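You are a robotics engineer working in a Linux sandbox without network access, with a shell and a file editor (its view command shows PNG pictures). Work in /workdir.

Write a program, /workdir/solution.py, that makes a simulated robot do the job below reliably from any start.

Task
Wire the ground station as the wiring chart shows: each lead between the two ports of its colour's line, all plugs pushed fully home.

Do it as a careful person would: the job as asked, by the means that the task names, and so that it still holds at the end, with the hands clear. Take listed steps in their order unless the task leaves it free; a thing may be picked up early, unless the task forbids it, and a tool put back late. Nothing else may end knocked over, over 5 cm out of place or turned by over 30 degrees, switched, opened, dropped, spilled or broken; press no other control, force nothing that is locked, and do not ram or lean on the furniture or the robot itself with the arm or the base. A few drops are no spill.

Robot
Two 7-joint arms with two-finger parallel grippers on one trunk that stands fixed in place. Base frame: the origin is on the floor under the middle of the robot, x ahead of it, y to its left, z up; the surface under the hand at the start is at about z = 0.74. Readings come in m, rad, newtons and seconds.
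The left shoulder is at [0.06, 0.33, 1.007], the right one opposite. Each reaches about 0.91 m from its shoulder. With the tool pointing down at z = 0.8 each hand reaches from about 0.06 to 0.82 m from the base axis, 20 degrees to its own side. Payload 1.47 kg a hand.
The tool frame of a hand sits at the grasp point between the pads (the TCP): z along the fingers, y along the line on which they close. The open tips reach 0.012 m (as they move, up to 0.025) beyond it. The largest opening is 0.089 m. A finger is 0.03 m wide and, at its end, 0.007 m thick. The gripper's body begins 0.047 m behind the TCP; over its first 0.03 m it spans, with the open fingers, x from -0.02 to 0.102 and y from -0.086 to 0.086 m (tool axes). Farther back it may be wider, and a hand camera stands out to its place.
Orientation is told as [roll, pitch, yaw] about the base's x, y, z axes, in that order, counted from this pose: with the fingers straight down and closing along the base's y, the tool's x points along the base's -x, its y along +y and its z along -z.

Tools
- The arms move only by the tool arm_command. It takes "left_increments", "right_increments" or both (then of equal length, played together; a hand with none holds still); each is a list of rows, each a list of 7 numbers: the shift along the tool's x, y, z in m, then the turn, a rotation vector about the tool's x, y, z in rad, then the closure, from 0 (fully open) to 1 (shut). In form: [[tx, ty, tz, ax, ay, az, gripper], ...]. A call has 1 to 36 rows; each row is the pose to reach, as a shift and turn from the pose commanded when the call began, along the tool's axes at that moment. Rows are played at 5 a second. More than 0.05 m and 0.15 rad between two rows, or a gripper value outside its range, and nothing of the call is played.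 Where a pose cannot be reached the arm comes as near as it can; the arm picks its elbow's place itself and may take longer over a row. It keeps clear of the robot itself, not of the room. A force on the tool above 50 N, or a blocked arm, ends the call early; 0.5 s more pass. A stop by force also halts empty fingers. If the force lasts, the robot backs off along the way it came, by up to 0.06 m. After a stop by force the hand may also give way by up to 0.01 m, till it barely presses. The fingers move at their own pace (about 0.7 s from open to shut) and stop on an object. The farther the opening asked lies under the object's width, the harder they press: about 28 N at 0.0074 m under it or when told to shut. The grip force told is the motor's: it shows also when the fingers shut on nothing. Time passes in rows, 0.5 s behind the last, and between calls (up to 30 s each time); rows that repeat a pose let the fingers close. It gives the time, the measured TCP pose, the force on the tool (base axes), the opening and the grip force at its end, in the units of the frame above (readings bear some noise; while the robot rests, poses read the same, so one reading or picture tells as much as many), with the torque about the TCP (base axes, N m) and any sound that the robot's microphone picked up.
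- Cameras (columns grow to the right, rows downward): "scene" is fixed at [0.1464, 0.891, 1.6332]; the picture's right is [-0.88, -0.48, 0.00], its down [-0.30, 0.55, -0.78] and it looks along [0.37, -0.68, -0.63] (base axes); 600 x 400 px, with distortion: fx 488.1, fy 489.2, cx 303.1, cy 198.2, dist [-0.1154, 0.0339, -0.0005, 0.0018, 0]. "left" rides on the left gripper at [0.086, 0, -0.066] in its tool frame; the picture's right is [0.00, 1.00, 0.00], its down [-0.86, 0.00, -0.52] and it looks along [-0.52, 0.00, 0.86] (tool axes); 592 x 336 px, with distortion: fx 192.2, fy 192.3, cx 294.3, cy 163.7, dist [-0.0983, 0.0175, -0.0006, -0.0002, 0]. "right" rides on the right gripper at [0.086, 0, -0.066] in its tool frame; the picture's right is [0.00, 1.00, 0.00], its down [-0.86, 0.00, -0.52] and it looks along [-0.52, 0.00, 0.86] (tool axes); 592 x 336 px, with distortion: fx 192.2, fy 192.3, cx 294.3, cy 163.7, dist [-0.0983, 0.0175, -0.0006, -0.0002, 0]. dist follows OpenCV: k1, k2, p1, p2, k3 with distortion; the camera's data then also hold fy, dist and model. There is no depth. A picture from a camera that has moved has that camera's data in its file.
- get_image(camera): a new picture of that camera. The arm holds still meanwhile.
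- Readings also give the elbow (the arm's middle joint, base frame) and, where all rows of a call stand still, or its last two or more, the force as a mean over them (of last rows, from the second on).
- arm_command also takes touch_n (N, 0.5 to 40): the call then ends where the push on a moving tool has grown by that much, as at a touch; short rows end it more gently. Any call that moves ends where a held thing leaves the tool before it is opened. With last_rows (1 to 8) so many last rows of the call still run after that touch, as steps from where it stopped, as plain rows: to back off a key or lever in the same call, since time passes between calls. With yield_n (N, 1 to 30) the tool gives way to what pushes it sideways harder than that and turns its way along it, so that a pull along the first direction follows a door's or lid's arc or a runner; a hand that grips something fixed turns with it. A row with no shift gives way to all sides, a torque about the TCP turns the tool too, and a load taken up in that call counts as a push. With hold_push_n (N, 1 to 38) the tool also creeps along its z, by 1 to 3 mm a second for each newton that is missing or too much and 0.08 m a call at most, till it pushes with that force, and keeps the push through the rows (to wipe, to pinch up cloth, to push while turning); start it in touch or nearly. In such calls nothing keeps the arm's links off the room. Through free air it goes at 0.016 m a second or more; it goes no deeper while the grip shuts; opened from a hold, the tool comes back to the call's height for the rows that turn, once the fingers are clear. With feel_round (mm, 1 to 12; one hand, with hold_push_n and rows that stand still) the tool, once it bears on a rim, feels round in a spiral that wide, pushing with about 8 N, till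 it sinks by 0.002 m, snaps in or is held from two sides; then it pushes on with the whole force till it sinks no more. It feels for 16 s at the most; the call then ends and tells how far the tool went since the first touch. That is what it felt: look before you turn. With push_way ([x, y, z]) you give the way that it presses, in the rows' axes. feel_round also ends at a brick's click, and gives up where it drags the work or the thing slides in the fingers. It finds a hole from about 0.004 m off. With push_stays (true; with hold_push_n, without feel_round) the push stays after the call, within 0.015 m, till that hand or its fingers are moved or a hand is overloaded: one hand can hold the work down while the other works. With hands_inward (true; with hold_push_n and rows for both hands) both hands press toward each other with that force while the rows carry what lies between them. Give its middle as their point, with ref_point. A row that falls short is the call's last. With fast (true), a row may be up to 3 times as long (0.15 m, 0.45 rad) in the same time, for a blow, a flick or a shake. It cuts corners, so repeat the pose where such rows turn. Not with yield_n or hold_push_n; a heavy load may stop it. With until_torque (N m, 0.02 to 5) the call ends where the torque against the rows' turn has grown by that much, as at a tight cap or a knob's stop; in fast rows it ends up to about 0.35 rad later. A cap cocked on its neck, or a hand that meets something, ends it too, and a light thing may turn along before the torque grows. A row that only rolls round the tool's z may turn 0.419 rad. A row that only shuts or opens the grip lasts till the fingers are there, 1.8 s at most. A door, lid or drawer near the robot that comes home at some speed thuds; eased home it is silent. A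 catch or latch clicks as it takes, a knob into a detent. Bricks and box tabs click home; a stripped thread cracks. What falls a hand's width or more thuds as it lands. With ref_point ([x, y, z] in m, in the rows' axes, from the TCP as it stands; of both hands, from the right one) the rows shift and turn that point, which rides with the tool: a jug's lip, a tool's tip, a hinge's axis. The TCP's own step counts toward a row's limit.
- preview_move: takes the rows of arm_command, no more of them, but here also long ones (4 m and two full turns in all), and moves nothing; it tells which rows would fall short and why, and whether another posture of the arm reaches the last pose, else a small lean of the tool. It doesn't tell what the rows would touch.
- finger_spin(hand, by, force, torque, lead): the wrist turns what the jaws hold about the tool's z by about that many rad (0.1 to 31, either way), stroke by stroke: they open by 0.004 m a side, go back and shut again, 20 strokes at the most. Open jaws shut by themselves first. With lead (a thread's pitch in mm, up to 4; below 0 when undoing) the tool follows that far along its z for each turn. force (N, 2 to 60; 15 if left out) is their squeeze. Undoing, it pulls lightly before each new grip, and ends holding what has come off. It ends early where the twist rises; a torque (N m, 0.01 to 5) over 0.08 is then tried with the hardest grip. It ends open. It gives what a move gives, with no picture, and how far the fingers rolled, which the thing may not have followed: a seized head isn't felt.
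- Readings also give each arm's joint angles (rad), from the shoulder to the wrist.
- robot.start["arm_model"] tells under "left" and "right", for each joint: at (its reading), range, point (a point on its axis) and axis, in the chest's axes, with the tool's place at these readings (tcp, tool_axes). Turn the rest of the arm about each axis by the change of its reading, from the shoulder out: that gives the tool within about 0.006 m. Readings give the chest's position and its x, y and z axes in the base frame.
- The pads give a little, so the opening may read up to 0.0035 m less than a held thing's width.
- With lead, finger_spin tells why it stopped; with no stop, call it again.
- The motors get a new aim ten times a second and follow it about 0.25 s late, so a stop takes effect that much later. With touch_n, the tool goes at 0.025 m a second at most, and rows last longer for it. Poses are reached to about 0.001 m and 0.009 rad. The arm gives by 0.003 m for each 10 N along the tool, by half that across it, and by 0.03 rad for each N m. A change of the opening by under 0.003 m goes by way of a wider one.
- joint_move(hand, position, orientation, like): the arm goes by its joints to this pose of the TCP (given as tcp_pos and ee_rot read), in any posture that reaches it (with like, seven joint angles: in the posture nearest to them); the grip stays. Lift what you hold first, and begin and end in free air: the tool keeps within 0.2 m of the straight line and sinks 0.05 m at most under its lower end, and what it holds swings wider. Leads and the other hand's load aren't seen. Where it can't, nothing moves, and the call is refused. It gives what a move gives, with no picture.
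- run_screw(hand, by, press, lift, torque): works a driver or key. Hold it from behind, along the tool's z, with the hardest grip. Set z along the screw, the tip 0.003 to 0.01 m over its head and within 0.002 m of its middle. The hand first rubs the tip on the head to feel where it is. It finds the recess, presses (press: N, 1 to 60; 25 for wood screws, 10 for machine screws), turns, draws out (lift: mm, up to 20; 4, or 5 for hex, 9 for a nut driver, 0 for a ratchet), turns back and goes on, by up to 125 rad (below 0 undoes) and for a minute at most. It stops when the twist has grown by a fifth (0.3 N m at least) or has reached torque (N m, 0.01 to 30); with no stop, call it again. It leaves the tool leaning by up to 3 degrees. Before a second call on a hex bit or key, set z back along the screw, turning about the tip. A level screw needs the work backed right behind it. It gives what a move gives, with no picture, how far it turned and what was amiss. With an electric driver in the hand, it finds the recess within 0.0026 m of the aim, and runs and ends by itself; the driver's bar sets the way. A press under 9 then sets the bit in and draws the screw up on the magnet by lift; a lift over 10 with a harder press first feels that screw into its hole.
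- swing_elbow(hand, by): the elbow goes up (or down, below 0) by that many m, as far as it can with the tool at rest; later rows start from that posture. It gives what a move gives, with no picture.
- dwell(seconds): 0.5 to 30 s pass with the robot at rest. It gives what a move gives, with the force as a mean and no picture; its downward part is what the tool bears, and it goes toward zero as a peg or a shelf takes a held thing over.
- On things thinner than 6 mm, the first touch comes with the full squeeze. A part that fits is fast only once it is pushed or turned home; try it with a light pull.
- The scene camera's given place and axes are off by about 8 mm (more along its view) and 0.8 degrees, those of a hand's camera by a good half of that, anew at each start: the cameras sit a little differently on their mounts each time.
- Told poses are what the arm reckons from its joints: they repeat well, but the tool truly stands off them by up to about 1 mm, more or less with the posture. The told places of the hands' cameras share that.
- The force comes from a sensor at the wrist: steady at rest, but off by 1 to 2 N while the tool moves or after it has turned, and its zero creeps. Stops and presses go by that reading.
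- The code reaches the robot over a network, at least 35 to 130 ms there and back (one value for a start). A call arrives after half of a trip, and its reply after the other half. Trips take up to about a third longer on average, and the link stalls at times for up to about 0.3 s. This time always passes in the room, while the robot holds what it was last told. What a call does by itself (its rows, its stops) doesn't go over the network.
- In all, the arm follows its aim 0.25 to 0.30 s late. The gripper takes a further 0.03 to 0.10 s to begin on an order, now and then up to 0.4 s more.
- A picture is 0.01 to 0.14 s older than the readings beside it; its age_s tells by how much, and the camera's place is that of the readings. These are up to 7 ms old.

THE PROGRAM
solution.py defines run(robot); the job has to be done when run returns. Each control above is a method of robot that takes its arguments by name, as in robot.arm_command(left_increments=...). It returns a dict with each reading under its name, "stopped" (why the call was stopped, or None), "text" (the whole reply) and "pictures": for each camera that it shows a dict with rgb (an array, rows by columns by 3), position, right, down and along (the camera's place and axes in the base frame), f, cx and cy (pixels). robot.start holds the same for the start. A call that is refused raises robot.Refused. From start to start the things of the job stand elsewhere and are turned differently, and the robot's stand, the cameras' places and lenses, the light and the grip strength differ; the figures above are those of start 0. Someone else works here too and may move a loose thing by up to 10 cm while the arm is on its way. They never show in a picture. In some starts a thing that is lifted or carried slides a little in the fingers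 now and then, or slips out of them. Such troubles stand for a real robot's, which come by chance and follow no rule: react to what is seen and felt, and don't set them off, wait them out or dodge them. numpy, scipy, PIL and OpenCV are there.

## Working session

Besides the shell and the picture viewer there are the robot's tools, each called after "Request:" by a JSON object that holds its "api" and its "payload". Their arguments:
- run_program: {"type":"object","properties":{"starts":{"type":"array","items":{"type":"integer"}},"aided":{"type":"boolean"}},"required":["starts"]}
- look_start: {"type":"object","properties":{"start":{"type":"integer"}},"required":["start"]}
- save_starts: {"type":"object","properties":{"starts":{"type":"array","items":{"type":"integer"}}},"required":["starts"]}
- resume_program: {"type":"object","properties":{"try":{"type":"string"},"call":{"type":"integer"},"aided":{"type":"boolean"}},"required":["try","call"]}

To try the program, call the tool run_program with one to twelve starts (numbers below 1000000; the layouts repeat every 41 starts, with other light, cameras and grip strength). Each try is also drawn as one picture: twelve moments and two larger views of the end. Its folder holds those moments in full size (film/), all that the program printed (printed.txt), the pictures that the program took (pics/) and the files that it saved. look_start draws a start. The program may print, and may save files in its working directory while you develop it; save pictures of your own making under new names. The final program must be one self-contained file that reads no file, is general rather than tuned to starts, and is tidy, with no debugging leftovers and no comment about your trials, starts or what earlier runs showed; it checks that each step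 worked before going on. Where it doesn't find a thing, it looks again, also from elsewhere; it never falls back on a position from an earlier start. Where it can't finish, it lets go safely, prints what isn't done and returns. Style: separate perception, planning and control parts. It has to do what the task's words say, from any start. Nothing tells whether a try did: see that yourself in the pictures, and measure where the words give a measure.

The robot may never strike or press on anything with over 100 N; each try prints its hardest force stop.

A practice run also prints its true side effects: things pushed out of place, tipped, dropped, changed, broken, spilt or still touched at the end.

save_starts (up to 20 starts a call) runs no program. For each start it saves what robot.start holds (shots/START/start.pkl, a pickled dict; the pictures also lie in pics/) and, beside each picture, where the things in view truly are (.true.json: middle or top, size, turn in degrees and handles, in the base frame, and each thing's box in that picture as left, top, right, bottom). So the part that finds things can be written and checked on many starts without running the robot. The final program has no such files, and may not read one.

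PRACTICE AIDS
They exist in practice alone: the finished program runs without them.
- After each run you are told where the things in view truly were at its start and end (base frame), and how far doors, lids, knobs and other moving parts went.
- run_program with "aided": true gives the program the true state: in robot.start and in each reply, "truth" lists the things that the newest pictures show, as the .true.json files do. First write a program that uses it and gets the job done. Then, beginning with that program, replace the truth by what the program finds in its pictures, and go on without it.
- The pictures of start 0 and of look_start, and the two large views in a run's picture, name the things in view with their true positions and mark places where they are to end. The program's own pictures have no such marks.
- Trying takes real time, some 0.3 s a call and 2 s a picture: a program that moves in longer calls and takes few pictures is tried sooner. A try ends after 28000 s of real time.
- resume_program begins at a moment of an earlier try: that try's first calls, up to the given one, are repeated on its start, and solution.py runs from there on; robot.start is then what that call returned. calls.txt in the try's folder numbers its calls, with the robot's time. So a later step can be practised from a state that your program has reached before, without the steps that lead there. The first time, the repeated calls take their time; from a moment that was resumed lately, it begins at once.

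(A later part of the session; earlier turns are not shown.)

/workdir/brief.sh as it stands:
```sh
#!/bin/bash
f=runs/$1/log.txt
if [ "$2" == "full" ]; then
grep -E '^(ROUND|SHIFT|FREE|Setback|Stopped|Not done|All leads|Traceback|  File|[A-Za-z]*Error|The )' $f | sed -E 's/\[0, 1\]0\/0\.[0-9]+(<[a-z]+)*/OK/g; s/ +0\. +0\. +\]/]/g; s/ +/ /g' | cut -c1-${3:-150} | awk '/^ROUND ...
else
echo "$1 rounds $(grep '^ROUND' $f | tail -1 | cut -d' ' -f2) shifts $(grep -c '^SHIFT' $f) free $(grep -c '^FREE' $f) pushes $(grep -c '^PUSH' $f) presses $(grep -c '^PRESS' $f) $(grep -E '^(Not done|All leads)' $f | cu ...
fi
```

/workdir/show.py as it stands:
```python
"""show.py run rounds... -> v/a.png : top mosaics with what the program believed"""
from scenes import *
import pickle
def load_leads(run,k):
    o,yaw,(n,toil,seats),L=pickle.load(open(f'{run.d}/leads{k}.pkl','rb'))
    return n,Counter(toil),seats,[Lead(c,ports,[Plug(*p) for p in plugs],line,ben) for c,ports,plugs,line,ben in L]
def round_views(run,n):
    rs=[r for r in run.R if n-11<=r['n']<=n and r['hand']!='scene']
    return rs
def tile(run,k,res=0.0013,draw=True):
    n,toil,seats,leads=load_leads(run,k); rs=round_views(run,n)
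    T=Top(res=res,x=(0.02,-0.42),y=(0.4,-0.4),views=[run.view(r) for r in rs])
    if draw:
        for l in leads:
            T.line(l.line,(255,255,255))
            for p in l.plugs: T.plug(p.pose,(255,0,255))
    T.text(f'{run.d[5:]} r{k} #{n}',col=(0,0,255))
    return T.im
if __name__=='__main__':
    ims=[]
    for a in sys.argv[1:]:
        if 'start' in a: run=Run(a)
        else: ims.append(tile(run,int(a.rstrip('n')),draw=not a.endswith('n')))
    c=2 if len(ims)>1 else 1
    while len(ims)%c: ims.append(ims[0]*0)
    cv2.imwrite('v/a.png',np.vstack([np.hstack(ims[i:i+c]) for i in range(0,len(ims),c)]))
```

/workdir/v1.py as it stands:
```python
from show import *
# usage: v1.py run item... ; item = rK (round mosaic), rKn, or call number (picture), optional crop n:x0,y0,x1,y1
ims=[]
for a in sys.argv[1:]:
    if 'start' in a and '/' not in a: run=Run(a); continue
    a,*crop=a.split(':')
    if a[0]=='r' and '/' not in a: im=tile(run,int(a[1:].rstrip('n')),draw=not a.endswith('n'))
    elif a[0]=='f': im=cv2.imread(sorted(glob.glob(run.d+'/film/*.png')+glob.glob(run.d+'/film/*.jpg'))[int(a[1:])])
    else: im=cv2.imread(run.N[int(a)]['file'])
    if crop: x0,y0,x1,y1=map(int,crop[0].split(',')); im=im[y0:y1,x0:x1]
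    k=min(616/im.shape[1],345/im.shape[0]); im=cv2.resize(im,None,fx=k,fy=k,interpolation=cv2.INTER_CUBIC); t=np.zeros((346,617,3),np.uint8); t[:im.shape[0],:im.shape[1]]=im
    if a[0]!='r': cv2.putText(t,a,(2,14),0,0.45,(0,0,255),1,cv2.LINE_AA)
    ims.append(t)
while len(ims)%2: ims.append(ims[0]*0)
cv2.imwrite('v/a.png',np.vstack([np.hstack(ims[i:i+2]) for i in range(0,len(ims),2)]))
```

Request:
{"api": "run_program", "payload": {"starts": [413,417,418,423,426,427,428,429,822,824,832,834]}}

```text
start 413: the program ran to its end; ended at 1061 s after 790 calls; force stops 0; side effects: none; picture: runs/019_start413/film.png
truly, at the start (base frame, m): red lead middle [0.417, -0.097, 0.743]; red plug middle [0.537, -0.064, 0.746], turned -87.0 degrees; red plug middle [0.54, -0.116, 0.746], turned -87.0 degrees; blue lead middle [0.432, -0.342, 0.743]; blue plug middle [0.556, -0.334, 0.746], turned -98.0 degrees; blue plug middle [0.548, -0.385, 0.746], turned -98.0 degrees; black lead middle [0.412, 0.012, 0.743]; black plug middle [0.535, 0.026, 0.746], turned -96.0 degrees; black plug middle [0.53, -0.026, 0.746], turned -96.0 degrees; yellow lead middle [0.349, -0.19, 0.742]; yellow plug middle [0.471, -0.158, 0.746], turned -87.0 degrees; yellow plug middle [0.474, -0.21, 0.746], turned -87.0 degrees; green lead middle [0.375, 0.182, 0.743]; green plug middle [0.496, 0.146, 0.746], turned -119.0 degrees; green plug middle [0.471, 0.1, 0.746], turned -119.0 degrees; signal booster middle [0.43, 0.354, 0.769], turned -90.0 degrees
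truly, at the end (base frame, m): red lead middle [0.506, 0.027, 0.755]; red plug middle [0.625, 0.06, 0.774], turned -90.0 degrees; red plug middle [0.625, -0.014, 0.774], turned -90.0 degrees; blue lead middle [0.52, 0.062, 0.76]; blue plug middle [0.625, 0.18, 0.774], turned -90.0 degrees; blue plug middle [0.625, -0.058, 0.774], turned -90.0 degrees; black lead middle [0.525, -0.229, 0.757]; black plug middle [0.625, -0.102, 0.774], turned -90.0 degrees; black plug middle [0.625, -0.358, 0.774], turned -90.0 degrees; yellow lead middle [0.54, -0.016, 0.763]; yellow plug middle [0.627, 0.136, 0.774], turned -90.0 degrees; yellow plug middle [0.627, -0.17, 0.774], turned -90.0 degrees; green lead middle [0.506, -0.26, 0.757]; green plug middle [0.627, -0.214, 0.774], turned -90.0 degrees; green plug middle [0.627, -0.31, 0.774], turned -90.0 degrees; signal booster middle [0.43, 0.354, 0.769], turned -90.0 degrees

start 417: the program ran to its end; ended at 1211 s after 908 calls; force stops 0; side effects: none; picture: runs/019_start417/film.png
truly, at the start (base frame, m): red lead middle [0.345, -0.007, 0.743]; red plug middle [0.464, 0.03, 0.746], turned -80.0 degrees; red plug middle [0.469, -0.023, 0.746], turned -84.0 degrees; blue lead middle [0.365, -0.162, 0.743]; blue plug middle [0.479, -0.213, 0.746], turned -125.0 degrees; blue plug middle [0.447, -0.254, 0.746], turned -129.0 degrees; black lead middle [0.358, 0.179, 0.743]; black plug middle [0.481, 0.161, 0.746], turned -110.0 degrees; black plug middle [0.463, 0.112, 0.746], turned -110.0 degrees; yellow lead middle [0.336, -0.068, 0.743]; yellow plug middle [0.461, -0.067, 0.746], turned -103.0 degrees; yellow plug middle [0.455, -0.117, 0.746], turned -102.0 degrees; green lead middle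 [0.334, 0.331, 0.743]; green plug middle [0.454, 0.288, 0.746], turned -121.0 degrees; green plug middle [0.426, 0.244, 0.746], turned -121.0 degrees; wiring chart middle [0.767, 0.084, 0.903], turned -95.0 degrees
truly, at the end (base frame, m): red lead middle [0.406, 0.119, 0.755]; red plug middle [0.525, 0.16, 0.774], turned -90.0 degrees; red plug middle [0.525, 0.086, 0.774], turned -90.0 degrees; blue lead middle [0.42, 0.161, 0.76]; blue plug middle [0.525, 0.28, 0.774], turned -90.0 degrees; blue plug middle [0.525, 0.042, 0.774], turned -89.0 degrees; black lead middle [0.424, -0.13, 0.761]; black plug middle [0.525, -0.002, 0.774], turned -91.0 degrees; black plug middle [0.525, -0.258, 0.774], turned -90.0 degrees; yellow lead middle [0.439, 0.083, 0.762]; yellow plug middle [0.527, 0.236, 0.774], turned -90.0 degrees; yellow plug middle [0.527, -0.07, 0.774], turned -91.0 degrees; green lead middle [0.406, -0.159, 0.756]; green plug middle [0.527, -0.114, 0.774], turned -90.0 degrees; green plug middle [0.527, -0.21, 0.774], turned -90.0 degrees; signal booster middle [0.33, 0.454, 0.769], turned -90.0 degrees

start 418: the program ran to its end; ended at 1067 s after 828 calls; force stops 0; side effects: none; picture: runs/019_start418/film.png
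truly, at the start (base frame, m): red lead middle [0.346, -0.016, 0.743]; red plug middle [0.46, 0.035, 0.746], turned -78.0 degrees; red plug middle [0.47, -0.016, 0.746], turned -78.0 degrees; blue lead middle [0.276, -0.17, 0.743]; blue plug middle [0.401, -0.177, 0.746], turned -105.0 degrees; blue plug middle [0.387, -0.227, 0.746], turned -105.0 degrees; black lead middle [0.337, 0.143, 0.743]; black plug middle [0.459, 0.167, 0.746], turned -91.0 degrees; black plug middle [0.458, 0.115, 0.746], turned -91.0 degrees; yellow lead middle [0.324, -0.05, 0.744]; yellow plug middle [0.449, -0.075, 0.746], turned -111.0 degrees; yellow plug middle [0.427, -0.122, 0.746], turned -114.0 degrees; green lead middle [0.363, 0.257, 0.743]; green plug middle [0.475, 0.316, 0.746], turned -74.0 degrees; green plug middle [0.489, 0.266, 0.746], turned -74.0 degrees; signal booster middle [0.33, 0.454, 0.769], turned -90.0 degrees
truly, at the end (base frame, m): red lead middle [0.406, 0.127, 0.754]; red plug middle [0.525, 0.16, 0.774], turned -90.0 degrees; red plug middle [0.525, 0.086, 0.774], turned -91.0 degrees; blue lead middle [0.42, 0.162, 0.76]; blue plug middle [0.525, 0.28, 0.774], turned -90.0 degrees; blue plug middle [0.525, 0.042, 0.774], turned -90.0 degrees; black lead middle [0.424, -0.13, 0.761]; black plug middle [0.525, -0.002, 0.774], turned -90.0 degrees; black plug middle [0.525, -0.258, 0.774], turned -90.0 degrees; yellow lead middle [0.44, 0.084, 0.762]; yellow plug middle [0.527, 0.236, 0.774], turned -90.0 degrees; yellow plug middle [0.527, -0.07, 0.774], turned -90.0 degrees; green lead middle [0.406, -0.159, 0.756]; green plug middle [0.527, -0.114, 0.774], turned -90.0 degrees; green plug middle [0.527, -0.21, 0.774], turned -90.0 degrees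; signal booster middle [0.33, 0.454, 0.769], turned -90.0 degrees

start 423: the program ran to its end; ended at 1418 s after 1053 calls; force stops 0; side effects: none; picture: runs/019_start423/film.png
truly, at the start (base frame, m): red lead middle [0.337, 0.037, 0.743]; red plug middle [0.45, 0.089, 0.746], turned -77.0 degrees; red plug middle [0.461, 0.038, 0.746], turned -77.0 degrees; blue lead middle [0.365, -0.235, 0.743]; blue plug middle [0.468, -0.164, 0.746], turned -68.0 degrees; blue plug middle [0.487, -0.213, 0.746], turned -68.0 degrees; black lead middle [0.326, 0.19, 0.743]; black plug middle [0.45, 0.199, 0.746], turned -98.0 degrees; black plug middle [0.443, 0.147, 0.746], turned -98.0 degrees; yellow lead middle [0.363, -0.157, 0.743]; yellow plug middle [0.455, -0.072, 0.746], turned -58.0 degrees; yellow plug middle [0.483, -0.116, 0.746], turned -58.0 degrees; green lead middle [0.315, 0.283, 0.743]; green plug middle [0.439, 0.308, 0.746], turned -90.0 degrees; green plug middle [0.439, 0.256, 0.746], turned -90.0 degrees; signal booster middle [0.33, 0.504, 0.769], turned -90.0 degrees
truly, at the end (base frame, m): red lead middle [0.406, 0.173, 0.754]; red plug middle [0.525, 0.21, 0.774], turned -90.0 degrees; red plug middle [0.525, 0.136, 0.774], turned -89.0 degrees; blue lead middle [0.423, 0.206, 0.76]; blue plug middle [0.525, 0.33, 0.774], turned -89.0 degrees; blue plug middle [0.525, 0.092, 0.774], turned -89.0 degrees; black lead middle [0.426, -0.08, 0.756]; black plug middle [0.525, 0.048, 0.774], turned -89.0 degrees; black plug middle [0.525, -0.208, 0.774], turned -90.0 degrees; yellow lead middle [0.439, 0.133, 0.761]; yellow plug middle [0.527, 0.286, 0.774], turned -89.0 degrees; yellow plug middle [0.527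, -0.02, 0.774], turned -91.0 degrees; green lead middle [0.41, -0.104, 0.765]; green plug middle [0.527, -0.064, 0.774], turned -91.0 degrees; green plug middle [0.527, -0.16, 0.774], turned -90.0 degrees; signal booster middle [0.33, 0.504, 0.769], turned -90.0 degrees

start 426: the program ran to its end; ended at 1172 s after 870 calls; force stops 0; side effects: none; picture: runs/019_start426/film.png
truly, at the start (base frame, m): red lead middle [0.357, 0.055, 0.743]; red plug middle [0.478, 0.082, 0.746], turned -83.0 degrees; red plug middle [0.479, 0.03, 0.746], turned -89.0 degrees; blue lead middle [0.411, -0.23, 0.743]; blue plug middle [0.52, -0.171, 0.746], turned -73.0 degrees; blue plug middle [0.535, -0.221, 0.746], turned -73.0 degrees; black lead middle [0.403, 0.071, 0.743]; black plug middle [0.502, 0.112, 0.746], turned -93.0 degrees; black plug middle [0.541, 0.063, 0.746], turned -81.0 degrees; yellow lead middle [0.418, -0.096, 0.743]; yellow plug middle [0.54, -0.064, 0.746], turned -87.0 degrees; yellow plug middle [0.543, -0.116, 0.746], turned -87.0 degrees; green lead middle [0.306, 0.169, 0.743]; green plug middle [0.425, 0.214, 0.746], turned -81.0 degrees; green plug middle [0.433, 0.162, 0.746], turned -81.0 degrees; signal booster middle [0.38, 0.504, 0.769], turned -90.0 degrees
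truly, at the end (base frame, m): red lead middle [0.456, 0.176, 0.754]; red plug middle [0.575, 0.21, 0.774], turned -90.0 degrees; red plug middle [0.575, 0.136, 0.774], turned -90.0 degrees; blue lead middle [0.471, 0.21, 0.759]; blue plug middle [0.575, 0.33, 0.774], turned -90.0 degrees; blue plug middle [0.574, 0.092, 0.773], turned -89.0 degrees; black lead middle [0.474, -0.08, 0.762]; black plug middle [0.575, 0.048, 0.774], turned -89.0 degrees; black plug middle [0.575, -0.208, 0.774], turned -90.0 degrees; yellow lead middle [0.489, 0.133, 0.762]; yellow plug middle [0.577, 0.286, 0.774], turned -90.0 degrees; yellow plug middle [0.577, -0.02, 0.774], turned -91.0 degrees; green lead middle [0.456, -0.109, 0.756]; green plug middle [0.577, -0.064, 0.774], turned -90.0 degrees; green plug middle [0.577, -0.16, 0.774], turned -90.0 degrees; signal booster middle [0.38, 0.504, 0.769], turned -90.0 degrees

start 427: the program ran to its end; ended at 1202 s after 885 calls; force stops 0; side effects: none; picture: runs/019_start427/film.png
truly, at the start (base frame, m): red lead middle [0.455, 0.173, 0.743]; red plug middle [0.577, 0.146, 0.746], turned -115.0 degrees; red plug middle [0.555, 0.098, 0.746], turned -115.0 degrees; blue lead middle [0.442, -0.143, 0.743]; blue plug middle [0.566, -0.14, 0.746], turned -101.0 degrees; blue plug middle [0.557, -0.191, 0.746], turned -101.0 degrees; black lead middle [0.412, 0.273, 0.744]; black plug middle [0.533, 0.257, 0.746], turned -109.0 degrees; black plug middle [0.519, 0.207, 0.746], turned -109.0 degrees; yellow lead middle [0.433, -0.006, 0.743]; yellow plug middle [0.559, -0.01, 0.746], turned -104.0 degrees; yellow plug middle [0.547, -0.06, 0.746], turned -104.0 degrees; green lead middle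 [0.397, 0.345, 0.744]; green plug middle [0.524, 0.373, 0.746], turned -83.0 degrees; green plug middle [0.516, 0.325, 0.746], turned -89.0 degrees; signal booster middle [0.43, 0.554, 0.769], turned -90.0 degrees
truly, at the end (base frame, m): red lead middle [0.506, 0.226, 0.754]; red plug middle [0.625, 0.26, 0.774], turned -90.0 degrees; red plug middle [0.625, 0.186, 0.774], turned -90.0 degrees; blue lead middle [0.52, 0.261, 0.76]; blue plug middle [0.625, 0.38, 0.774], turned -90.0 degrees; blue plug middle [0.625, 0.142, 0.774], turned -90.0 degrees; black lead middle [0.524, -0.03, 0.761]; black plug middle [0.625, 0.098, 0.774], turned -89.0 degrees; black plug middle [0.625, -0.158, 0.774], turned -90.0 degrees; yellow lead middle [0.54, 0.183, 0.762]; yellow plug middle [0.627, 0.336, 0.774], turned -90.0 degrees; yellow plug middle [0.627, 0.03, 0.774], turned -90.0 degrees; green lead middle [0.506, -0.057, 0.756]; green plug middle [0.627, -0.014, 0.774], turned -90.0 degrees; green plug middle [0.627, -0.11, 0.774], turned -90.0 degrees

start 428: the program ran to its end; ended at 1107 s after 829 calls; force stops 0; side effects: none; picture: runs/019_start428/film.png
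truly, at the start (base frame, m): red lead middle [0.353, 0.038, 0.743]; red plug middle [0.476, 0.02, 0.746], turned -110.0 degrees; red plug middle [0.457, -0.029, 0.746], turned -110.0 degrees; blue lead middle [0.29, -0.239, 0.744]; blue plug middle [0.413, -0.226, 0.746], turned -96.0 degrees; blue plug middle [0.408, -0.277, 0.746], turned -96.0 degrees; black lead middle [0.279, 0.133, 0.745]; black plug middle [0.402, 0.149, 0.746], turned -94.0 degrees; black plug middle [0.399, 0.102, 0.746], turned -92.0 degrees; yellow lead middle [0.368, -0.194, 0.743]; yellow plug middle [0.46, -0.108, 0.746], turned -59.0 degrees; yellow plug middle [0.488, -0.152, 0.746], turned -59.0 degrees; green lead middle [0.349, 0.145, 0.743]; green plug middle [0.452, 0.217, 0.746], turned -75.0 degrees; green plug middle [0.473, 0.169, 0.746], turned -65.0 degrees; signal booster middle [0.33, 0.454, 0.769], turned -90.0 degrees
truly, at the end (base frame, m): red lead middle [0.405, 0.126, 0.755]; red plug middle [0.525, 0.16, 0.774], turned -90.0 degrees; red plug middle [0.525, 0.086, 0.774], turned -90.0 degrees; blue lead middle [0.42, 0.161, 0.76]; blue plug middle [0.524, 0.28, 0.774], turned -90.0 degrees; blue plug middle [0.525, 0.042, 0.774], turned -90.0 degrees; black lead middle [0.424, -0.13, 0.762]; black plug middle [0.525, -0.002, 0.774], turned -91.0 degrees; black plug middle [0.525, -0.258, 0.774], turned -90.0 degrees; yellow lead middle [0.439, 0.084, 0.764]; yellow plug middle [0.527, 0.236, 0.774], turned -90.0 degrees; yellow plug middle [0.527, -0.07, 0.774], turned -91.0 degrees; green lead middle [0.406, -0.159, 0.756]; green plug middle [0.527, -0.114, 0.774], turned -91.0 degrees; green plug middle [0.527, -0.21, 0.774], turned -91.0 degrees;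 wiring chart middle [0.779, 0.192, 0.903], turned -92.0 degrees

start 429: the program ran to its end; ended at 1358 s after 1015 calls; force stops 0; side effects: none; picture: runs/019_start429/film.png
truly, at the start (base frame, m): red lead middle [0.364, -0.026, 0.743]; red plug middle [0.469, 0.041, 0.746], turned -69.0 degrees; red plug middle [0.487, -0.007, 0.746], turned -70.0 degrees; blue lead middle [0.321, -0.312, 0.743]; blue plug middle [0.412, -0.227, 0.746], turned -59.0 degrees; blue plug middle [0.439, -0.272, 0.746], turned -59.0 degrees; black lead middle [0.307, 0.064, 0.743]; black plug middle [0.399, 0.147, 0.746], turned -60.0 degrees; black plug middle [0.425, 0.102, 0.746], turned -60.0 degrees; yellow lead middle [0.309, -0.109, 0.743]; yellow plug middle [0.429, -0.121, 0.746], turned -111.0 degrees; yellow plug middle [0.424, -0.171, 0.746], turned -115.0 degrees; green lead middle [0.301, 0.243, 0.743]; green plug middle [0.427, 0.243, 0.746], turned -102.0 degrees; green plug middle [0.416, 0.192, 0.746], turned -102.0 degrees; wiring chart middle [0.779, 0.056, 0.903], turned -91.0 degrees
truly, at the end (base frame, m): red lead middle [0.406, 0.126, 0.754]; red plug middle [0.525, 0.16, 0.774], turned -90.0 degrees; red plug middle [0.525, 0.086, 0.774], turned -90.0 degrees; blue lead middle [0.42, 0.16, 0.76]; blue plug middle [0.525, 0.28, 0.774], turned -90.0 degrees; blue plug middle [0.525, 0.042, 0.774], turned -90.0 degrees; black lead middle [0.424, -0.13, 0.76]; black plug middle [0.525, -0.002, 0.774], turned -90.0 degrees; black plug middle [0.525, -0.258, 0.774], turned -90.0 degrees; yellow lead middle [0.439, 0.083, 0.762]; yellow plug middle [0.527, 0.236, 0.774], turned -90.0 degrees; yellow plug middle [0.527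, -0.07, 0.774], turned -91.0 degrees; green lead middle [0.406, -0.158, 0.755]; green plug middle [0.527, -0.114, 0.774], turned -91.0 degrees; green plug middle [0.527, -0.21, 0.774], turned -90.0 degrees; signal booster middle [0.33, 0.454, 0.769], turned -90.0 degrees

start 822: the program ran to its end; ended at 1219 s after 880 calls; force stops 0; side effects: none; picture: runs/019_start822/film.png
truly, at the start (base frame, m): red lead middle [0.312, 0.022, 0.743]; red plug middle [0.437, 0.02, 0.746], turned -103.0 degrees; red plug middle [0.425, -0.031, 0.746], turned -103.0 degrees; blue lead middle [0.308, -0.171, 0.744]; blue plug middle [0.429, -0.205, 0.746], turned -117.0 degrees; blue plug middle [0.402, -0.25, 0.746], turned -114.0 degrees; black lead middle [0.332, 0.159, 0.743]; black plug middle [0.456, 0.16, 0.746], turned -101.0 degrees; black plug middle [0.446, 0.109, 0.746], turned -101.0 degrees; yellow lead middle [0.316, -0.139, 0.744]; yellow plug middle [0.436, -0.1, 0.746], turned -86.0 degrees; yellow plug middle [0.442, -0.152, 0.746], turned -86.0 degrees; green lead middle [0.33, 0.259, 0.743]; green plug middle [0.455, 0.278, 0.746], turned -93.0 degrees; green plug middle [0.452, 0.226, 0.746], turned -93.0 degrees; signal booster middle [0.33, 0.454, 0.769], turned -90.0 degrees
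truly, at the end (base frame, m): red lead middle [0.405, 0.127, 0.756]; red plug middle [0.525, 0.16, 0.774], turned -90.0 degrees; red plug middle [0.525, 0.086, 0.774], turned -90.0 degrees; blue lead middle [0.421, 0.162, 0.756]; blue plug middle [0.525, 0.28, 0.774], turned -90.0 degrees; blue plug middle [0.525, 0.042, 0.774], turned -90.0 degrees; black lead middle [0.424, -0.129, 0.761]; black plug middle [0.525, -0.002, 0.774], turned -91.0 degrees; black plug middle [0.525, -0.258, 0.774], turned -90.0 degrees; yellow lead middle [0.439, 0.083, 0.763]; yellow plug middle [0.527, 0.236, 0.774], turned -90.0 degrees; yellow plug middle [0.527, -0.07, 0.774], turned -91.0 degrees; green lead middle [0.406, -0.159, 0.756]; green plug middle [0.527, -0.114, 0.774], turned -91.0 degrees; green plug middle [0.527, -0.21, 0.774], turned -90.0 degrees; signal booster middle [0.33, 0.454, 0.769], turned -90.0 degrees

start 824: the program ran to its end; ended at 1268 s after 928 calls; force stops 0; side effects: none; picture: runs/019_start824/film.png
truly, at the start (base frame, m): red lead middle [0.353, 0.039, 0.743]; red plug middle [0.466, 0.09, 0.746], turned -78.0 degrees; red plug middle [0.477, 0.04, 0.746], turned -78.0 degrees; blue lead middle [0.307, -0.191, 0.743]; blue plug middle [0.424, -0.15, 0.746], turned -83.0 degrees; blue plug middle [0.431, -0.202, 0.746], turned -83.0 degrees; black lead middle [0.411, 0.201, 0.743]; black plug middle [0.534, 0.186, 0.746], turned -109.0 degrees; black plug middle [0.517, 0.136, 0.746], turned -109.0 degrees; yellow lead middle [0.398, -0.099, 0.743]; yellow plug middle [0.517, -0.058, 0.746], turned -83.0 degrees; yellow plug middle [0.524, -0.11, 0.746], turned -83.0 degrees; green lead middle [0.413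, 0.265, 0.743]; green plug middle [0.532, 0.306, 0.746], turned -82.0 degrees; green plug middle [0.539, 0.255, 0.746], turned -86.0 degrees; signal booster middle [0.38, 0.504, 0.769], turned -90.0 degrees
truly, at the end (base frame, m): red lead middle [0.456, 0.176, 0.755]; red plug middle [0.575, 0.21, 0.774], turned -90.0 degrees; red plug middle [0.575, 0.136, 0.774], turned -90.0 degrees; blue lead middle [0.47, 0.211, 0.76]; blue plug middle [0.575, 0.33, 0.774], turned -90.0 degrees; blue plug middle [0.575, 0.092, 0.774], turned -90.0 degrees; black lead middle [0.474, -0.081, 0.761]; black plug middle [0.575, 0.048, 0.774], turned -90.0 degrees; black plug middle [0.575, -0.208, 0.774], turned -90.0 degrees; yellow lead middle [0.49, 0.133, 0.763]; yellow plug middle [0.577, 0.286, 0.774], turned -90.0 degrees; yellow plug middle [0.577, -0.02, 0.774], turned -90.0 degrees; green lead middle [0.456, -0.11, 0.755]; green plug middle [0.577, -0.064, 0.774], turned -90.0 degrees; green plug middle [0.577, -0.16, 0.774], turned -90.0 degrees

start 832: the program ran to its end; ended at 1598 s after 1331 calls; force stops 0; side effects: none; picture: runs/019_start832/film.png
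truly, at the start (base frame, m): red lead middle [0.329, 0.003, 0.744]; red plug middle [0.45, 0.039, 0.746], turned -82.0 degrees; red plug middle [0.45, -0.01, 0.746], turned -88.0 degrees; blue lead middle [0.334, -0.209, 0.743]; blue plug middle [0.457, -0.189, 0.746], turned -93.0 degrees; blue plug middle [0.454, -0.241, 0.746], turned -93.0 degrees; black lead middle [0.333, 0.072, 0.743]; black plug middle [0.436, 0.157, 0.746], turned -61.0 degrees; black plug middle [0.442, 0.106, 0.746], turned -56.0 degrees; yellow lead middle [0.342, -0.072, 0.744]; yellow plug middle [0.466, -0.093, 0.746], turned -111.0 degrees; yellow plug middle [0.449, -0.142, 0.746], turned -112.0 degrees; green lead middle [0.294, 0.303, 0.743]; green plug middle [0.417, 0.272, 0.746], turned -116.0 degrees; green plug middle [0.394, 0.226, 0.746], turned -116.0 degrees; signal booster middle [0.33, 0.454, 0.769], turned -90.0 degrees
truly, at the end (base frame, m): red lead middle [0.406, 0.122, 0.755]; red plug middle [0.525, 0.16, 0.774], turned -90.0 degrees; red plug middle [0.525, 0.086, 0.774], turned -90.0 degrees; blue lead middle [0.419, 0.161, 0.759]; blue plug middle [0.525, 0.28, 0.774], turned -90.0 degrees; blue plug middle [0.524, 0.042, 0.773], turned -90.0 degrees; black lead middle [0.425, -0.129, 0.757]; black plug middle [0.525, -0.002, 0.774], turned -90.0 degrees; black plug middle [0.525, -0.258, 0.774], turned -90.0 degrees; yellow lead middle [0.441, 0.078, 0.768]; yellow plug middle [0.526, 0.236, 0.774], turned -91.0 degrees; yellow plug middle [0.526, -0.07, 0.774], turned -90.0 degrees; green lead middle [0.49, -0.077, 0.768]; green plug middle [0.458, -0.176, 0.747], turned -1.0 degrees; green plug middle [0.462, -0.207, 0.747], turned -20.0 degrees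; signal booster middle [0.33, 0.454, 0.769], turned -90.0 degrees

start 834: the program ran to its end; ended at 1102 s after 782 calls; force stops 0; side effects: none; picture: runs/019_start834/film.png
truly, at the start (base frame, m): red lead middle [0.421, -0.016, 0.744]; red plug middle [0.528, 0.043, 0.746], turned -74.0 degrees; red plug middle [0.543, -0.008, 0.746], turned -74.0 degrees; blue lead middle [0.424, -0.292, 0.743]; blue plug middle [0.541, -0.251, 0.746], turned -83.0 degrees; blue plug middle [0.548, -0.303, 0.746], turned -83.0 degrees; black lead middle [0.326, 0.132, 0.745]; black plug middle [0.45, 0.126, 0.746], turned -105.0 degrees; black plug middle [0.436, 0.075, 0.746], turned -105.0 degrees; yellow lead middle [0.295, -0.02, 0.742]; yellow plug middle [0.419, 0.006, 0.746], turned -90.0 degrees; yellow plug middle [0.419, -0.047, 0.746], turned -90.0 degrees; green lead middle [0.357, 0.149, 0.743]; green plug middle [0.454, 0.231, 0.746], turned -61.0 degrees; green plug middle [0.479, 0.185, 0.746], turned -61.0 degrees; signal booster middle [0.38, 0.454, 0.769], turned -90.0 degrees
truly, at the end (base frame, m): red lead middle [0.457, 0.12, 0.754]; red plug middle [0.575, 0.16, 0.774], turned -90.0 degrees; red plug middle [0.575, 0.086, 0.774], turned -89.0 degrees; blue lead middle [0.47, 0.161, 0.759]; blue plug middle [0.575, 0.28, 0.774], turned -90.0 degrees; blue plug middle [0.575, 0.042, 0.774], turned -90.0 degrees; black lead middle [0.475, -0.13, 0.757]; black plug middle [0.575, -0.002, 0.774], turned -91.0 degrees; black plug middle [0.575, -0.258, 0.774], turned -90.0 degrees; yellow lead middle [0.49, 0.083, 0.762]; yellow plug middle [0.577, 0.236, 0.774], turned -89.0 degrees; yellow plug middle [0.577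, -0.07, 0.774], turned -91.0 degrees; green lead middle [0.456, -0.166, 0.756]; green plug middle [0.577, -0.114, 0.774], turned -90.0 degrees; green plug middle [0.577, -0.21, 0.774], turned -90.0 degrees; signal booster middle [0.38, 0.454, 0.769], turned -90.0 degrees
```

```bash
cd /workdir; for d in runs/019_start*; do ./brief.sh ${d#runs/}; done; ./brief.sh 019_start832 full 170
```

```text
019_start413 rounds 17 shifts 6 free 0 pushes 22 presses 10 All leads
019_start417 rounds 21 shifts 10 free 0 pushes 20 presses 10 All leads 1 a finger came down on something.
019_start418 rounds 18 shifts 7 free 0 pushes 20 presses 10 All leads
019_start423 rounds 25 shifts 9 free 4 pushes 20 presses 10 All leads 2 the left hand fell short.
019_start426 rounds 20 shifts 5 free 4 pushes 20 presses 10 All leads
019_start427 rounds 20 shifts 8 free 1 pushes 20 presses 10 All leads
019_start428 rounds 18 shifts 6 free 1 pushes 23 presses 10 All leads
019_start429 rounds 24 shifts 12 free 1 pushes 20 presses 10 All leads 2 a finger came down on something.
019_start822 rounds 20 shifts 7 free 2 pushes 20 presses 10 All leads
019_start824 rounds 19 shifts 8 free 0 pushes 20 presses 10 All leads
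019_start832 rounds 49 shifts 8 free 0 pushes 16 presses 0 Not done: 34 no step is within reach. 1 the left hand fell short.
019_start834 rounds 17 shifts 6 free 0 pushes 20 presses 10 All leads
ROUND 0 37 red[]2/0.38<yel<bla yellow[]2/0.38<red green[]2/0.39 blue[]2/0.38 black[]2/0.39<red
SHIFT black right [-0.2738 0.0366 0.0255 -1.6506] [-0.328 -0.18 0.0295 -1.9708] 0.023
ROUND 1 73 red[]2/0.44<yel yellow[]2/0.38<red green[]2/0.39 blue[]2/0.39<bla black[]2/0.38
ROUND 1 85 red[]2/0.34<yel yellow[]2/0.38<red green[]2/0.39 blue[]2/0.39<bla black[]2/0.39
SHIFT red left [-0.2328 0.0153 0.0582 0.7184] [-0.305 0.1 0.0295 1.5708] 0.023
ROUND 2 119 red[]2/0.38 yellow[]2/0.40 green[]2/0.39 blue[]2/0.38<bla black[]2/0.38
SHIFT yellow left [-0.1464 0.0733 0.0518 1.8114] [-0.305 -0.06 0.0295 1.5708] 0.023
ROUND 3 153 red[]2/0.39 yellow[]2/0.38 green[]2/0.39 blue[]2/0.39<bla black[]2/0.38
ROUND 4 193 red[1]1/0.39 yellow[]2/0.39 green[]2/0.38 blue[]2/0.38<bla black[]2/0.38
ROUND 5 234 redOK yellow[]2/0.39 green[]2/0.39 blue[]2/0.39<bla black[]2/0.38
SHIFT yellow right [-0.3125 -0.039 0.0255 -2.0814] [-0.305 -0.02 0.0295 -1.5708] 0.023
ROUND 6 269 redOK yellow[]2/0.38 green[]2/0.39 blue[]2/0.39<bla black[]2/0.38
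ROUND 7 309 redOK yellow[1]1/0.39 green[]2/0.39 blue[]2/0.39<bla black[]2/0.38
ROUND 8 349 redOK yellowOK green[]2/0.39 blue[]2/0.39<bla black[]2/0.38
SHIFT black right [-0.3362 -0.1864 0.0255 -1.8422] [-0.328 -0.12 0.0295 -1.1708] 0.023
ROUND 9 384 redOK yellowOK green[]2/0.39 blue[]2/0.39 black[]2/0.39
SHIFT blue right [-0.28 -0.2154 0.0255 -1.6639] [-0.305 0.12 0.0295 -1.5708] 0.023
ROUND 10 420 redOK yellowOK green[]2/0.39 blue[]2/0.38<yel black[]2/0.39
SHIFT green left [-0.2862 0.3427 0.0255 0.0507] [-0.305 -0.2 0.0295 1.5708] 0.023
Setback: the left hand fell short.
ROUND 11 459 redOK yellowOK green[]2/0.31 blue[]2/0.38<yel black[]2/0.38
ROUND 11 471 redOK yellowOK green[]2/0.31 blue[]2/0.38<yel black[]2/0.39
SHIFT blue left [-0.3082 0.1315 0.0255 1.2225] [-0.328 0.18 0.0295 1.9708] 0.023
ROUND 12 506 redOK yellowOK green[]2/0.30 blue[]2/0.39 black[]2/0.39
ROUND 12 518 redOK yellowOK green[]2/0.31 blue[]2/0.39 black[]2/0.38
ROUND 13 559 redOK yellowOK green[]2/0.34 blue[0]1/0.39 black[]2/0.39
ROUND 14 599 redOK yellowOK green[]2/0.35 blueOK black[]2/0.38
ROUND 15 639 redOK yellowOK green[]2/0.44<bla blueOK black[0]1/0.38
ROUND 15 651 redOK yellowOK green[]2/0.39<bla blueOK black[0]1/0.38
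ROUND 16 691 redOK yellowOK green[]2/0.37<bla blueOK blackOK
Setback: no step is within reach.
ROUND 17 707 redOK yellowOK green[]2/0.39<bla blueOK blackOK
Setback: no step is within reach.
ROUND 18 723 redOK yellowOK green[]2/0.43<bla blueOK blackOK
Setback: no step is within reach.
ROUND 19 739 redOK yellowOK green[]2/0.38<bla blueOK blackOK
Setback: no step is within reach.
ROUND 20 755 redOK yellowOK green[]2/0.38<bla blueOK blackOK
Setback: no step is within reach.
ROUND 21 771 redOK yellowOK green[]2/0.38<bla blueOK blackOK
Setback: no step is within reach.
ROUND 22 787 redOK yellowOK green[]2/0.44<bla blueOK blackOK
ROUND 22 799 redOK yellowOK green[]2/0.39<bla blueOK blackOK
Setback: no step is within reach.
ROUND 23 815 redOK yellowOK green[]2/0.43<bla blueOK blackOK
Setback: no step is within reach.
ROUND 24 831 redOK yellowOK green[]2/0.42<bla blueOK blackOK
Setback: no step is within reach.
ROUND 25 847 redOK yellowOK green[]2/0.43<bla blueOK blackOK
ROUND 25 859 redOK yellowOK green[]2/0.38<bla blueOK blackOK
Setback: no step is within reach.
ROUND 26 875 redOK yellowOK green[]2/0.39<yel<bla blueOK blackOK
Setback: no step is within reach.
ROUND 27 891 redOK yellowOK green[]2/0.44<bla blueOK blackOK
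ROUND 27 903 redOK yellowOK green[]2/0.39<bla blueOK blackOK
Setback: no step is within reach.
ROUND 28 919 redOK yellowOK green[]2/0.43<bla blueOK blackOK
ROUND 28 931 redOK yellowOK green[]2/0.38<bla blueOK blackOK
Setback: no step is within reach.
ROUND 29 947 redOK yellowOK green[]2/0.38<yel<bla blueOK blackOK
Setback: no step is within reach.
ROUND 30 963 redOK yellowOK green[]2/0.43<bla blueOK blackOK
Setback: no step is within reach.
ROUND 31 979 redOK yellowOK green[]2/0.38 blueOK blackOK
Setback: no step is within reach.
ROUND 32 995 redOK yellowOK green[]2/0.38<bla blueOK blackOK
Setback: no step is within reach.
ROUND 33 1011 redOK yellowOK green[]2/0.43<bla blueOK blackOK
Setback: no step is within reach.
ROUND 34 1027 redOK yellowOK green[]2/0.38<yel blueOK blackOK
Setback: no step is within reach.
ROUND 35 1043 redOK yellowOK green[]2/0.39<bla blueOK blackOK
Setback: no step is within reach.
ROUND 36 1059 redOK yellowOK green[]2/0.38<bla blueOK blackOK
Setback: no step is within reach.
ROUND 37 1075 redOK yellowOK green[]2/0.39<bla blueOK blackOK
Setback: no step is within reach.
ROUND 38 1091 redOK yellowOK green[]2/0.38<bla blueOK blackOK
Setback: no step is within reach.
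ROUND 39 1107 redOK yellowOK green[]2/0.44<yel<bla blueOK blackOK
ROUND 39 1119 redOK yellowOK green[]2/0.38<yel<bla blueOK blackOK
Setback: no step is within reach.
ROUND 40 1135 redOK yellowOK green[]2/0.43<bla blueOK blackOK
ROUND 40 1147 redOK yellowOK green[]2/0.39<bla blueOK blackOK
Setback: no step is within reach.
ROUND 41 1163 redOK yellowOK green[]2/0.38<bla blueOK blackOK
Setback: no step is within reach.
ROUND 42 1179 redOK yellowOK green[]2/0.44<bla blueOK blackOK
ROUND 42 1191 redOK yellowOK green[]2/0.39<bla blueOK blackOK
Setback: no step is within reach.
ROUND 43 1207 redOK yellowOK green[]2/0.38 blueOK blackOK
Setback: no step is within reach.
ROUND 44 1223 redOK yellowOK green[]2/0.42<bla blueOK blackOK
Setback: no step is within reach.
ROUND 45 1239 redOK yellowOK green[]2/0.43<bla blueOK blackOK
Setback: no step is within reach.
ROUND 46 1255 redOK yellowOK green[]2/0.42 blueOK blackOK
Setback: no step is within reach.
ROUND 47 1271 redOK yellowOK green[]2/0.39<bla blueOK blackOK
Setback: no step is within reach.
ROUND 48 1287 redOK yellowOK green[]2/0.44<bla blueOK blackOK
ROUND 48 1299 redOK yellowOK green[]2/0.39<bla blueOK blackOK
Setback: no step is within reach.
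ROUND 49 1315 redOK yellowOK green[]2/0.43<bla blueOK blackOK
ROUND 49 1327 redOK yellowOK green[]2/0.39<bla blueOK blackOK
Setback: no step is within reach.
Not done: the red lead's left plug is not pressed home; the red lead's right plug is not pressed home; the yellow lead's left plug is not pressed home; the yellow lead's 
```

```bash
cd /workdir && awk '/^ROUND 10 /,/^ROUND 11 /' runs/019_start832/log.txt | grep -v candidate | head -34 | cut -c1-330; echo; grep -B4 "Setback: the left" runs/019_start423/log.txt | cut -c1-330; ./brief.sh 019_start423 full 150 | grep -B2 -A1 -E "Setback"; python3 v1.py 019_start832 r10 r11 r11n r16 r1 r2
```

```text
ROUND 10 420 red[0, 1]0/0.39<yel<blu yellow[0, 1]0/0.39 green[]2/0.39 blue[]2/0.38<yel black[]2/0.39
AGENDA 2.88 green:(-0.305,-0.20,0.0) green:seat0 black:seat0 blue:(-0.328,0.18,0.4) blue:seat0
  #421 arm t=593.5 real=901 r [0.4247,-0.274,0.9906] [-0.005,-0.1,-0.002] F[0.0,0.0,-0.4] w0.0223 e1.25    
  #422 joi t=595.0 real=902 r [0.3293,-0.5204,1.0505] [0.007,-0.002,-0.002] F[-0.2,-0.5,-0.4] w0.0223 e1.16 {'hand': 'right', 'position': [0.33, -0.52, 1.05], 'orientation': [0, 0, 0], 'like': [1.3, -0.6, -0.8, 2.3, -0.4, 1.3, -2.4]}   
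  #423 arm t=596.2 real=903 l [0.4257,0.0866,0.9915] [-0.004,-0.099,0.005] F[0.3,-0.2,0.1] w0.0227 e1.30    
  #424 joi t=597.5 real=904 l [0.3997,0.2202,0.9999] [-0.002,0.0,0.005] F[0.1,-0.3,0.0] w0.0227 e1.27 {'hand': 'left', 'position': [0.4, 0.22, 1.0], 'orientation': [0, 0, 0], 'like': [1.3, -0.6, -0.8, 2.3, -0.4, 1.3, -2.4]}   
  #425 preview left_ left hand would fall short: row 2, 8, 9, 10, 11, 12, 13, 14 (row 2: the arm would meet the robot's body; short by 0.006 m and 0.0 rad; another posture of the arm reaches the last pose)
  #426 preview left_ left hand would fall short: row 3, 4, 5, 6, 7, 8, 9, 10, 11, 12, 13, 14, 15, 16, 17 (row 3: joint 2, 7 at its end (1 is at the shoulder); short by 0.061 m and 0.576 rad; another posture of the arm rea
  #427 preview left_ every row is in reach
SHIFT green left [-0.2862  0.3427  0.0255  0.0507  0.      0.    ] [-0.305  -0.2     0.0295  1.5708  0.      0.    ] 0.023
  #428 arm t=600.0 real=908 l [0.2496,0.3542,0.8361] [0.002,-0.003,0.043] F[0.1,-0.3,0.3] w0.0227 e1.13    
  #429 image left [0.1634 0.3507 0.9013]
CONFIRM green 0.7708333333333334 1.0000000343666422
  #430 arm t=601.3 real=910 l [0.2495,0.3544,0.783] [0.002,-0.002,0.042] F[0.1,-0.8,0.3] w0.0227 e1.18    
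  #431 arm t=604.9 real=914 l [0.2501,0.3552,0.7656] [0.002,-0.004,0.042] F[-0.2,-0.1,0.4] w0.0227 e1.20 {'touch_n': 3}  stopped in row 15 (left hand): the force on the tool changed by as much as was asked; the commanded pose now l 
  #432 arm t=605.7 real=915 l [0.2494,0.3542,0.7664] [0.002,-0.004,0.042] F[0.0,0.2,-0.3] w0.0227 e1.20    
  #433 arm t=607.1 real=918 l [0.2497,0.3551,0.7664] [0.002,-0.004,0.042] F[0.0,-0.2,-0.2] w0.0029 e1.20    
  #434 arm t=612.3 real=927 l [0.3799,0.2623,1.047] [0.002,-0.004,0.042] F[-0.1,0.3,-0.4] w0.0025 e1.26    
  #435 arm t=617.8 real=937 l [0.4186,-0.1321,1.0905] [-0.003,0.0,1.375] F[0.2,0.6,-0.1] w0.0029 e1.25    
  #436 arm t=620.6 real=942 l [0.4483,-0.1897,1.0452] [0.003,-0.003,1.567] F[0.2,0.1,-0.8] w0.0029 e1.09    
  #437 image scene [ 0.1459 -0.6821  1.2602]
  #438 arm t=621.7 real=945 l [0.4492,-0.1905,1.0199] [0.003,-0.003,1.567] F[-0.3,0.3,-0.8] w0.0029 e1.06    left hand out of reach, approached as far as the arm can: row 2 (row 2: joint 4 at its end (1 is at the shoulder); short by 0.009 m and 0.0 rad)
  #439 arm t=622.5 real=948 l [0.4476,-0.1911,1.0188] [0.003,-0.002,1.567] F[0.2,0.4,-0.6] w0.0029 e1.06    left hand out of reach, approached as far as the arm can: row 1 (row 1: joint 4 at its end (1 is at the shoulder); short by 0.018 m and 0.0 rad)
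  #440 arm t=623.3 real=950 l [0.4459,-0.1926,1.0171] [0.009,-0.014,1.567] F[0.3,0.4,-0.9] w0.0029 e1.06    left hand out of reach, approached as far as the arm can: row 1 (row 1: joint 4 at its end (1 is at the shoulder); short by 0.016 m and 0.0 rad)
  #441 arm t=624.1 real=951 l [0.4448,-0.1934,1.0157] [0.009,-0.014,1.567] F[0.0,0.4,-0.7] w0.0029 e1.06    left hand out of reach, approached as far as the arm can: row 1 (row 1: joint 4 at its end (1 is at the shoulder); short by 0.016 m and 0.0 rad)
Setback: the left hand fell short.
  #442 arm t=625.1 real=954 l [0.4433,-0.194,1.0138] [0.009,-0.014,1.567] F[0.5,0.4,-0.7] w0.0029 e1.06    left hand out of reach, approached as far as the arm can: row 2 (row 2: joint 4 at its end (1 is at the shoulder); short by 0.017 m and 0.0 rad)
  #443 arm t=626.3 real=957 l [0.4449,-0.1952,1.0065] [0.014,-0.024,1.567] F[-0.3,-0.2,-0.2] w0.0029 e1.06 {'touch_n': 3}   left hand out of reach, approached as far as the arm can: row 3 (row 3: joint 4 at its end (1 is at the shoulder); short by 0.005 m and 0.0 rad)
  #444 arm t=627.8 real=960 l [0.4448,-0.1952,1.0063] [0.014,-0.024,1.567] F[-0.4,-0.1,0.0] w0.0227 e1.06    
  #445 arm t=629.0 real=963 l [0.4435,-0.1944,1.0479] [0.014,-0.023,1.566] F[-0.1,0.1,-0.3] w0.0227 e1.14    left hand out of reach, approached as far as the arm can: row 3 (row 3: the arm is stretched; short by 0.008 m and 0.0 rad)
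  #446 joi t=631.9 real=966 l [0.3997,0.2198,1.0001] [-0.002,0.004,0.0] F[-0.6,-0.5,0.3] w0.0227 e1.27 {'hand': 'left', 'position': [0.4, 0.22, 1.0], 'orientation': [0, 0, 0], 'like': [1.3, -0.6, -0.8, 2.3, -0.4, 1.3, -2.4]}   
  #447 joi t=633.3 real=967 r [0.3996,-0.2197,0.9996] [-0.003,0.005,0.002] F[0.0,0.0,-0.7] w0.0223 e1.27 {'hand': 'right', 'position': [0.4, -0.22, 1.0], 'orientation': [0, 0, 0], 'like': [1.3, -0.6, -0.8, 2.3, -0.4, 1.3, -2.4]}   
  #448 arm t=635.1 real=969 l [0.4257,0.2514,0.9207] [0.0,-0.106,0.004] F[-0.7,-0.4,0.2] w0.0227 e1.27 r [0.4258,-0.11,0.9207] [0.003,-0.103,-0.002] F[0.0,0.0,-0.5] w0.0223 e1.30    
  #449 image left [0.3331 0.2513 0.9771]

  #310 arm t=454.9 real=685 l [0.4162,-0.0902,1.0677] [0.002,-0.004,1.704] F[0.3,-0.6,-0.2] w0.0021 e1.22    left hand out of reach, approached as far as the arm can: row 1 (row 1: joint 1 at its end (1 is at the shoulder); short by 0.012 m and 0.017 rad)
  #311 arm t=456.5 real=688 l [0.4173,-0.0907,1.0682] [0.003,0.0,1.707] F[0.3,0.0,-0.1] w0.0021 e1.22    left hand out of reach, approached as far as the arm can: row 1 (row 1: joint 1 at its end (1 is at the shoulder); short by 0.015 m and 0.017 rad)
  #312 arm t=457.3 real=689 l [0.4176,-0.0906,1.0683] [0.003,0.0,1.707] F[0.1,-0.3,0.0] w0.0021 e1.22    left hand out of reach, approached as far as the arm can: row 1 (row 1: joint 1 at its end (1 is at the shoulder); short by 0.017 m and 0.035 rad)
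  #313 arm t=458.1 real=691 l [0.4189,-0.0907,1.068] [-0.002,0.007,1.706] F[-0.1,-0.3,0.1] w0.0021 e1.22    left hand out of reach, approached as far as the arm can: row 1 (row 1: joint 1 at its end (1 is at the shoulder); short by 0.016 m and 0.035 rad)
Setback: the left hand fell short.
--
  #798 arm t=1094.1 real=1654 l [0.4098,0.2034,0.8356] [-0.014,-0.419,-0.37] F[-0.1,0.3,-0.3] w0.012 e1.30    left hand out of reach, approached as far as the arm can: row 7 (row 7: joint 1, 5 at its end (1 is at the shoulder); short by 0.011 m and 0.035 rad)
  #799 arm t=1094.9 real=1656 l [0.4105,0.2008,0.8353] [-0.019,-0.422,-0.361] F[-0.2,0.0,-0.3] w0.012 e1.30    left hand out of reach, approached as far as the arm can: row 1 (row 1: joint 1, 5 at its end (1 is at the shoulder); short by 0.012 m and 0.035 rad)
  #800 arm t=1095.7 real=1657 l [0.4119,0.1983,0.8357] [-0.026,-0.426,-0.348] F[-0.2,0.0,-0.1] w0.012 e1.30    left hand out of reach, approached as far as the arm can: row 1 (row 1: joint 1, 5 at its end (1 is at the shoulder); short by 0.012 m and 0.035 rad)
  #801 arm t=1096.5 real=1659 l [0.4124,0.1964,0.837] [-0.03,-0.428,-0.341] F[-0.1,0.1,-0.2] w0.012 e1.30    left hand out of reach, approached as far as the arm can: row 1 (row 1: joint 1, 5 at its end (1 is at the shoulder); short by 0.012 m and 0.035 rad)
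Setback: the left hand fell short.
ROUND 7 295 redOK yellow[]2/0.39 green[]2/0.39 blue[]2/0.38 black[]2/0.39<yel
SHIFT green left [-0.304 0.1861 0.0255 2.3271] [-0.305 -0.24 0.0295 1.5708] 0.023
Setback: the left hand fell short.
ROUND 8 332 redOK yellow[]2/0.39 green[]2/0.38 blue[]2/0.39 black[]2/0.39<yel<gre
--
ROUND 19 740 redOK yellowOK greenOK blue[]2/0.39 blackOK
ROUND 20 781 redOK yellowOK greenOK blue[0]1/0.39 blackOK
Setback: the left hand fell short.
ROUND 21 820 redOK yellowOK greenOK blue[0]1/0.39 blackOK
```

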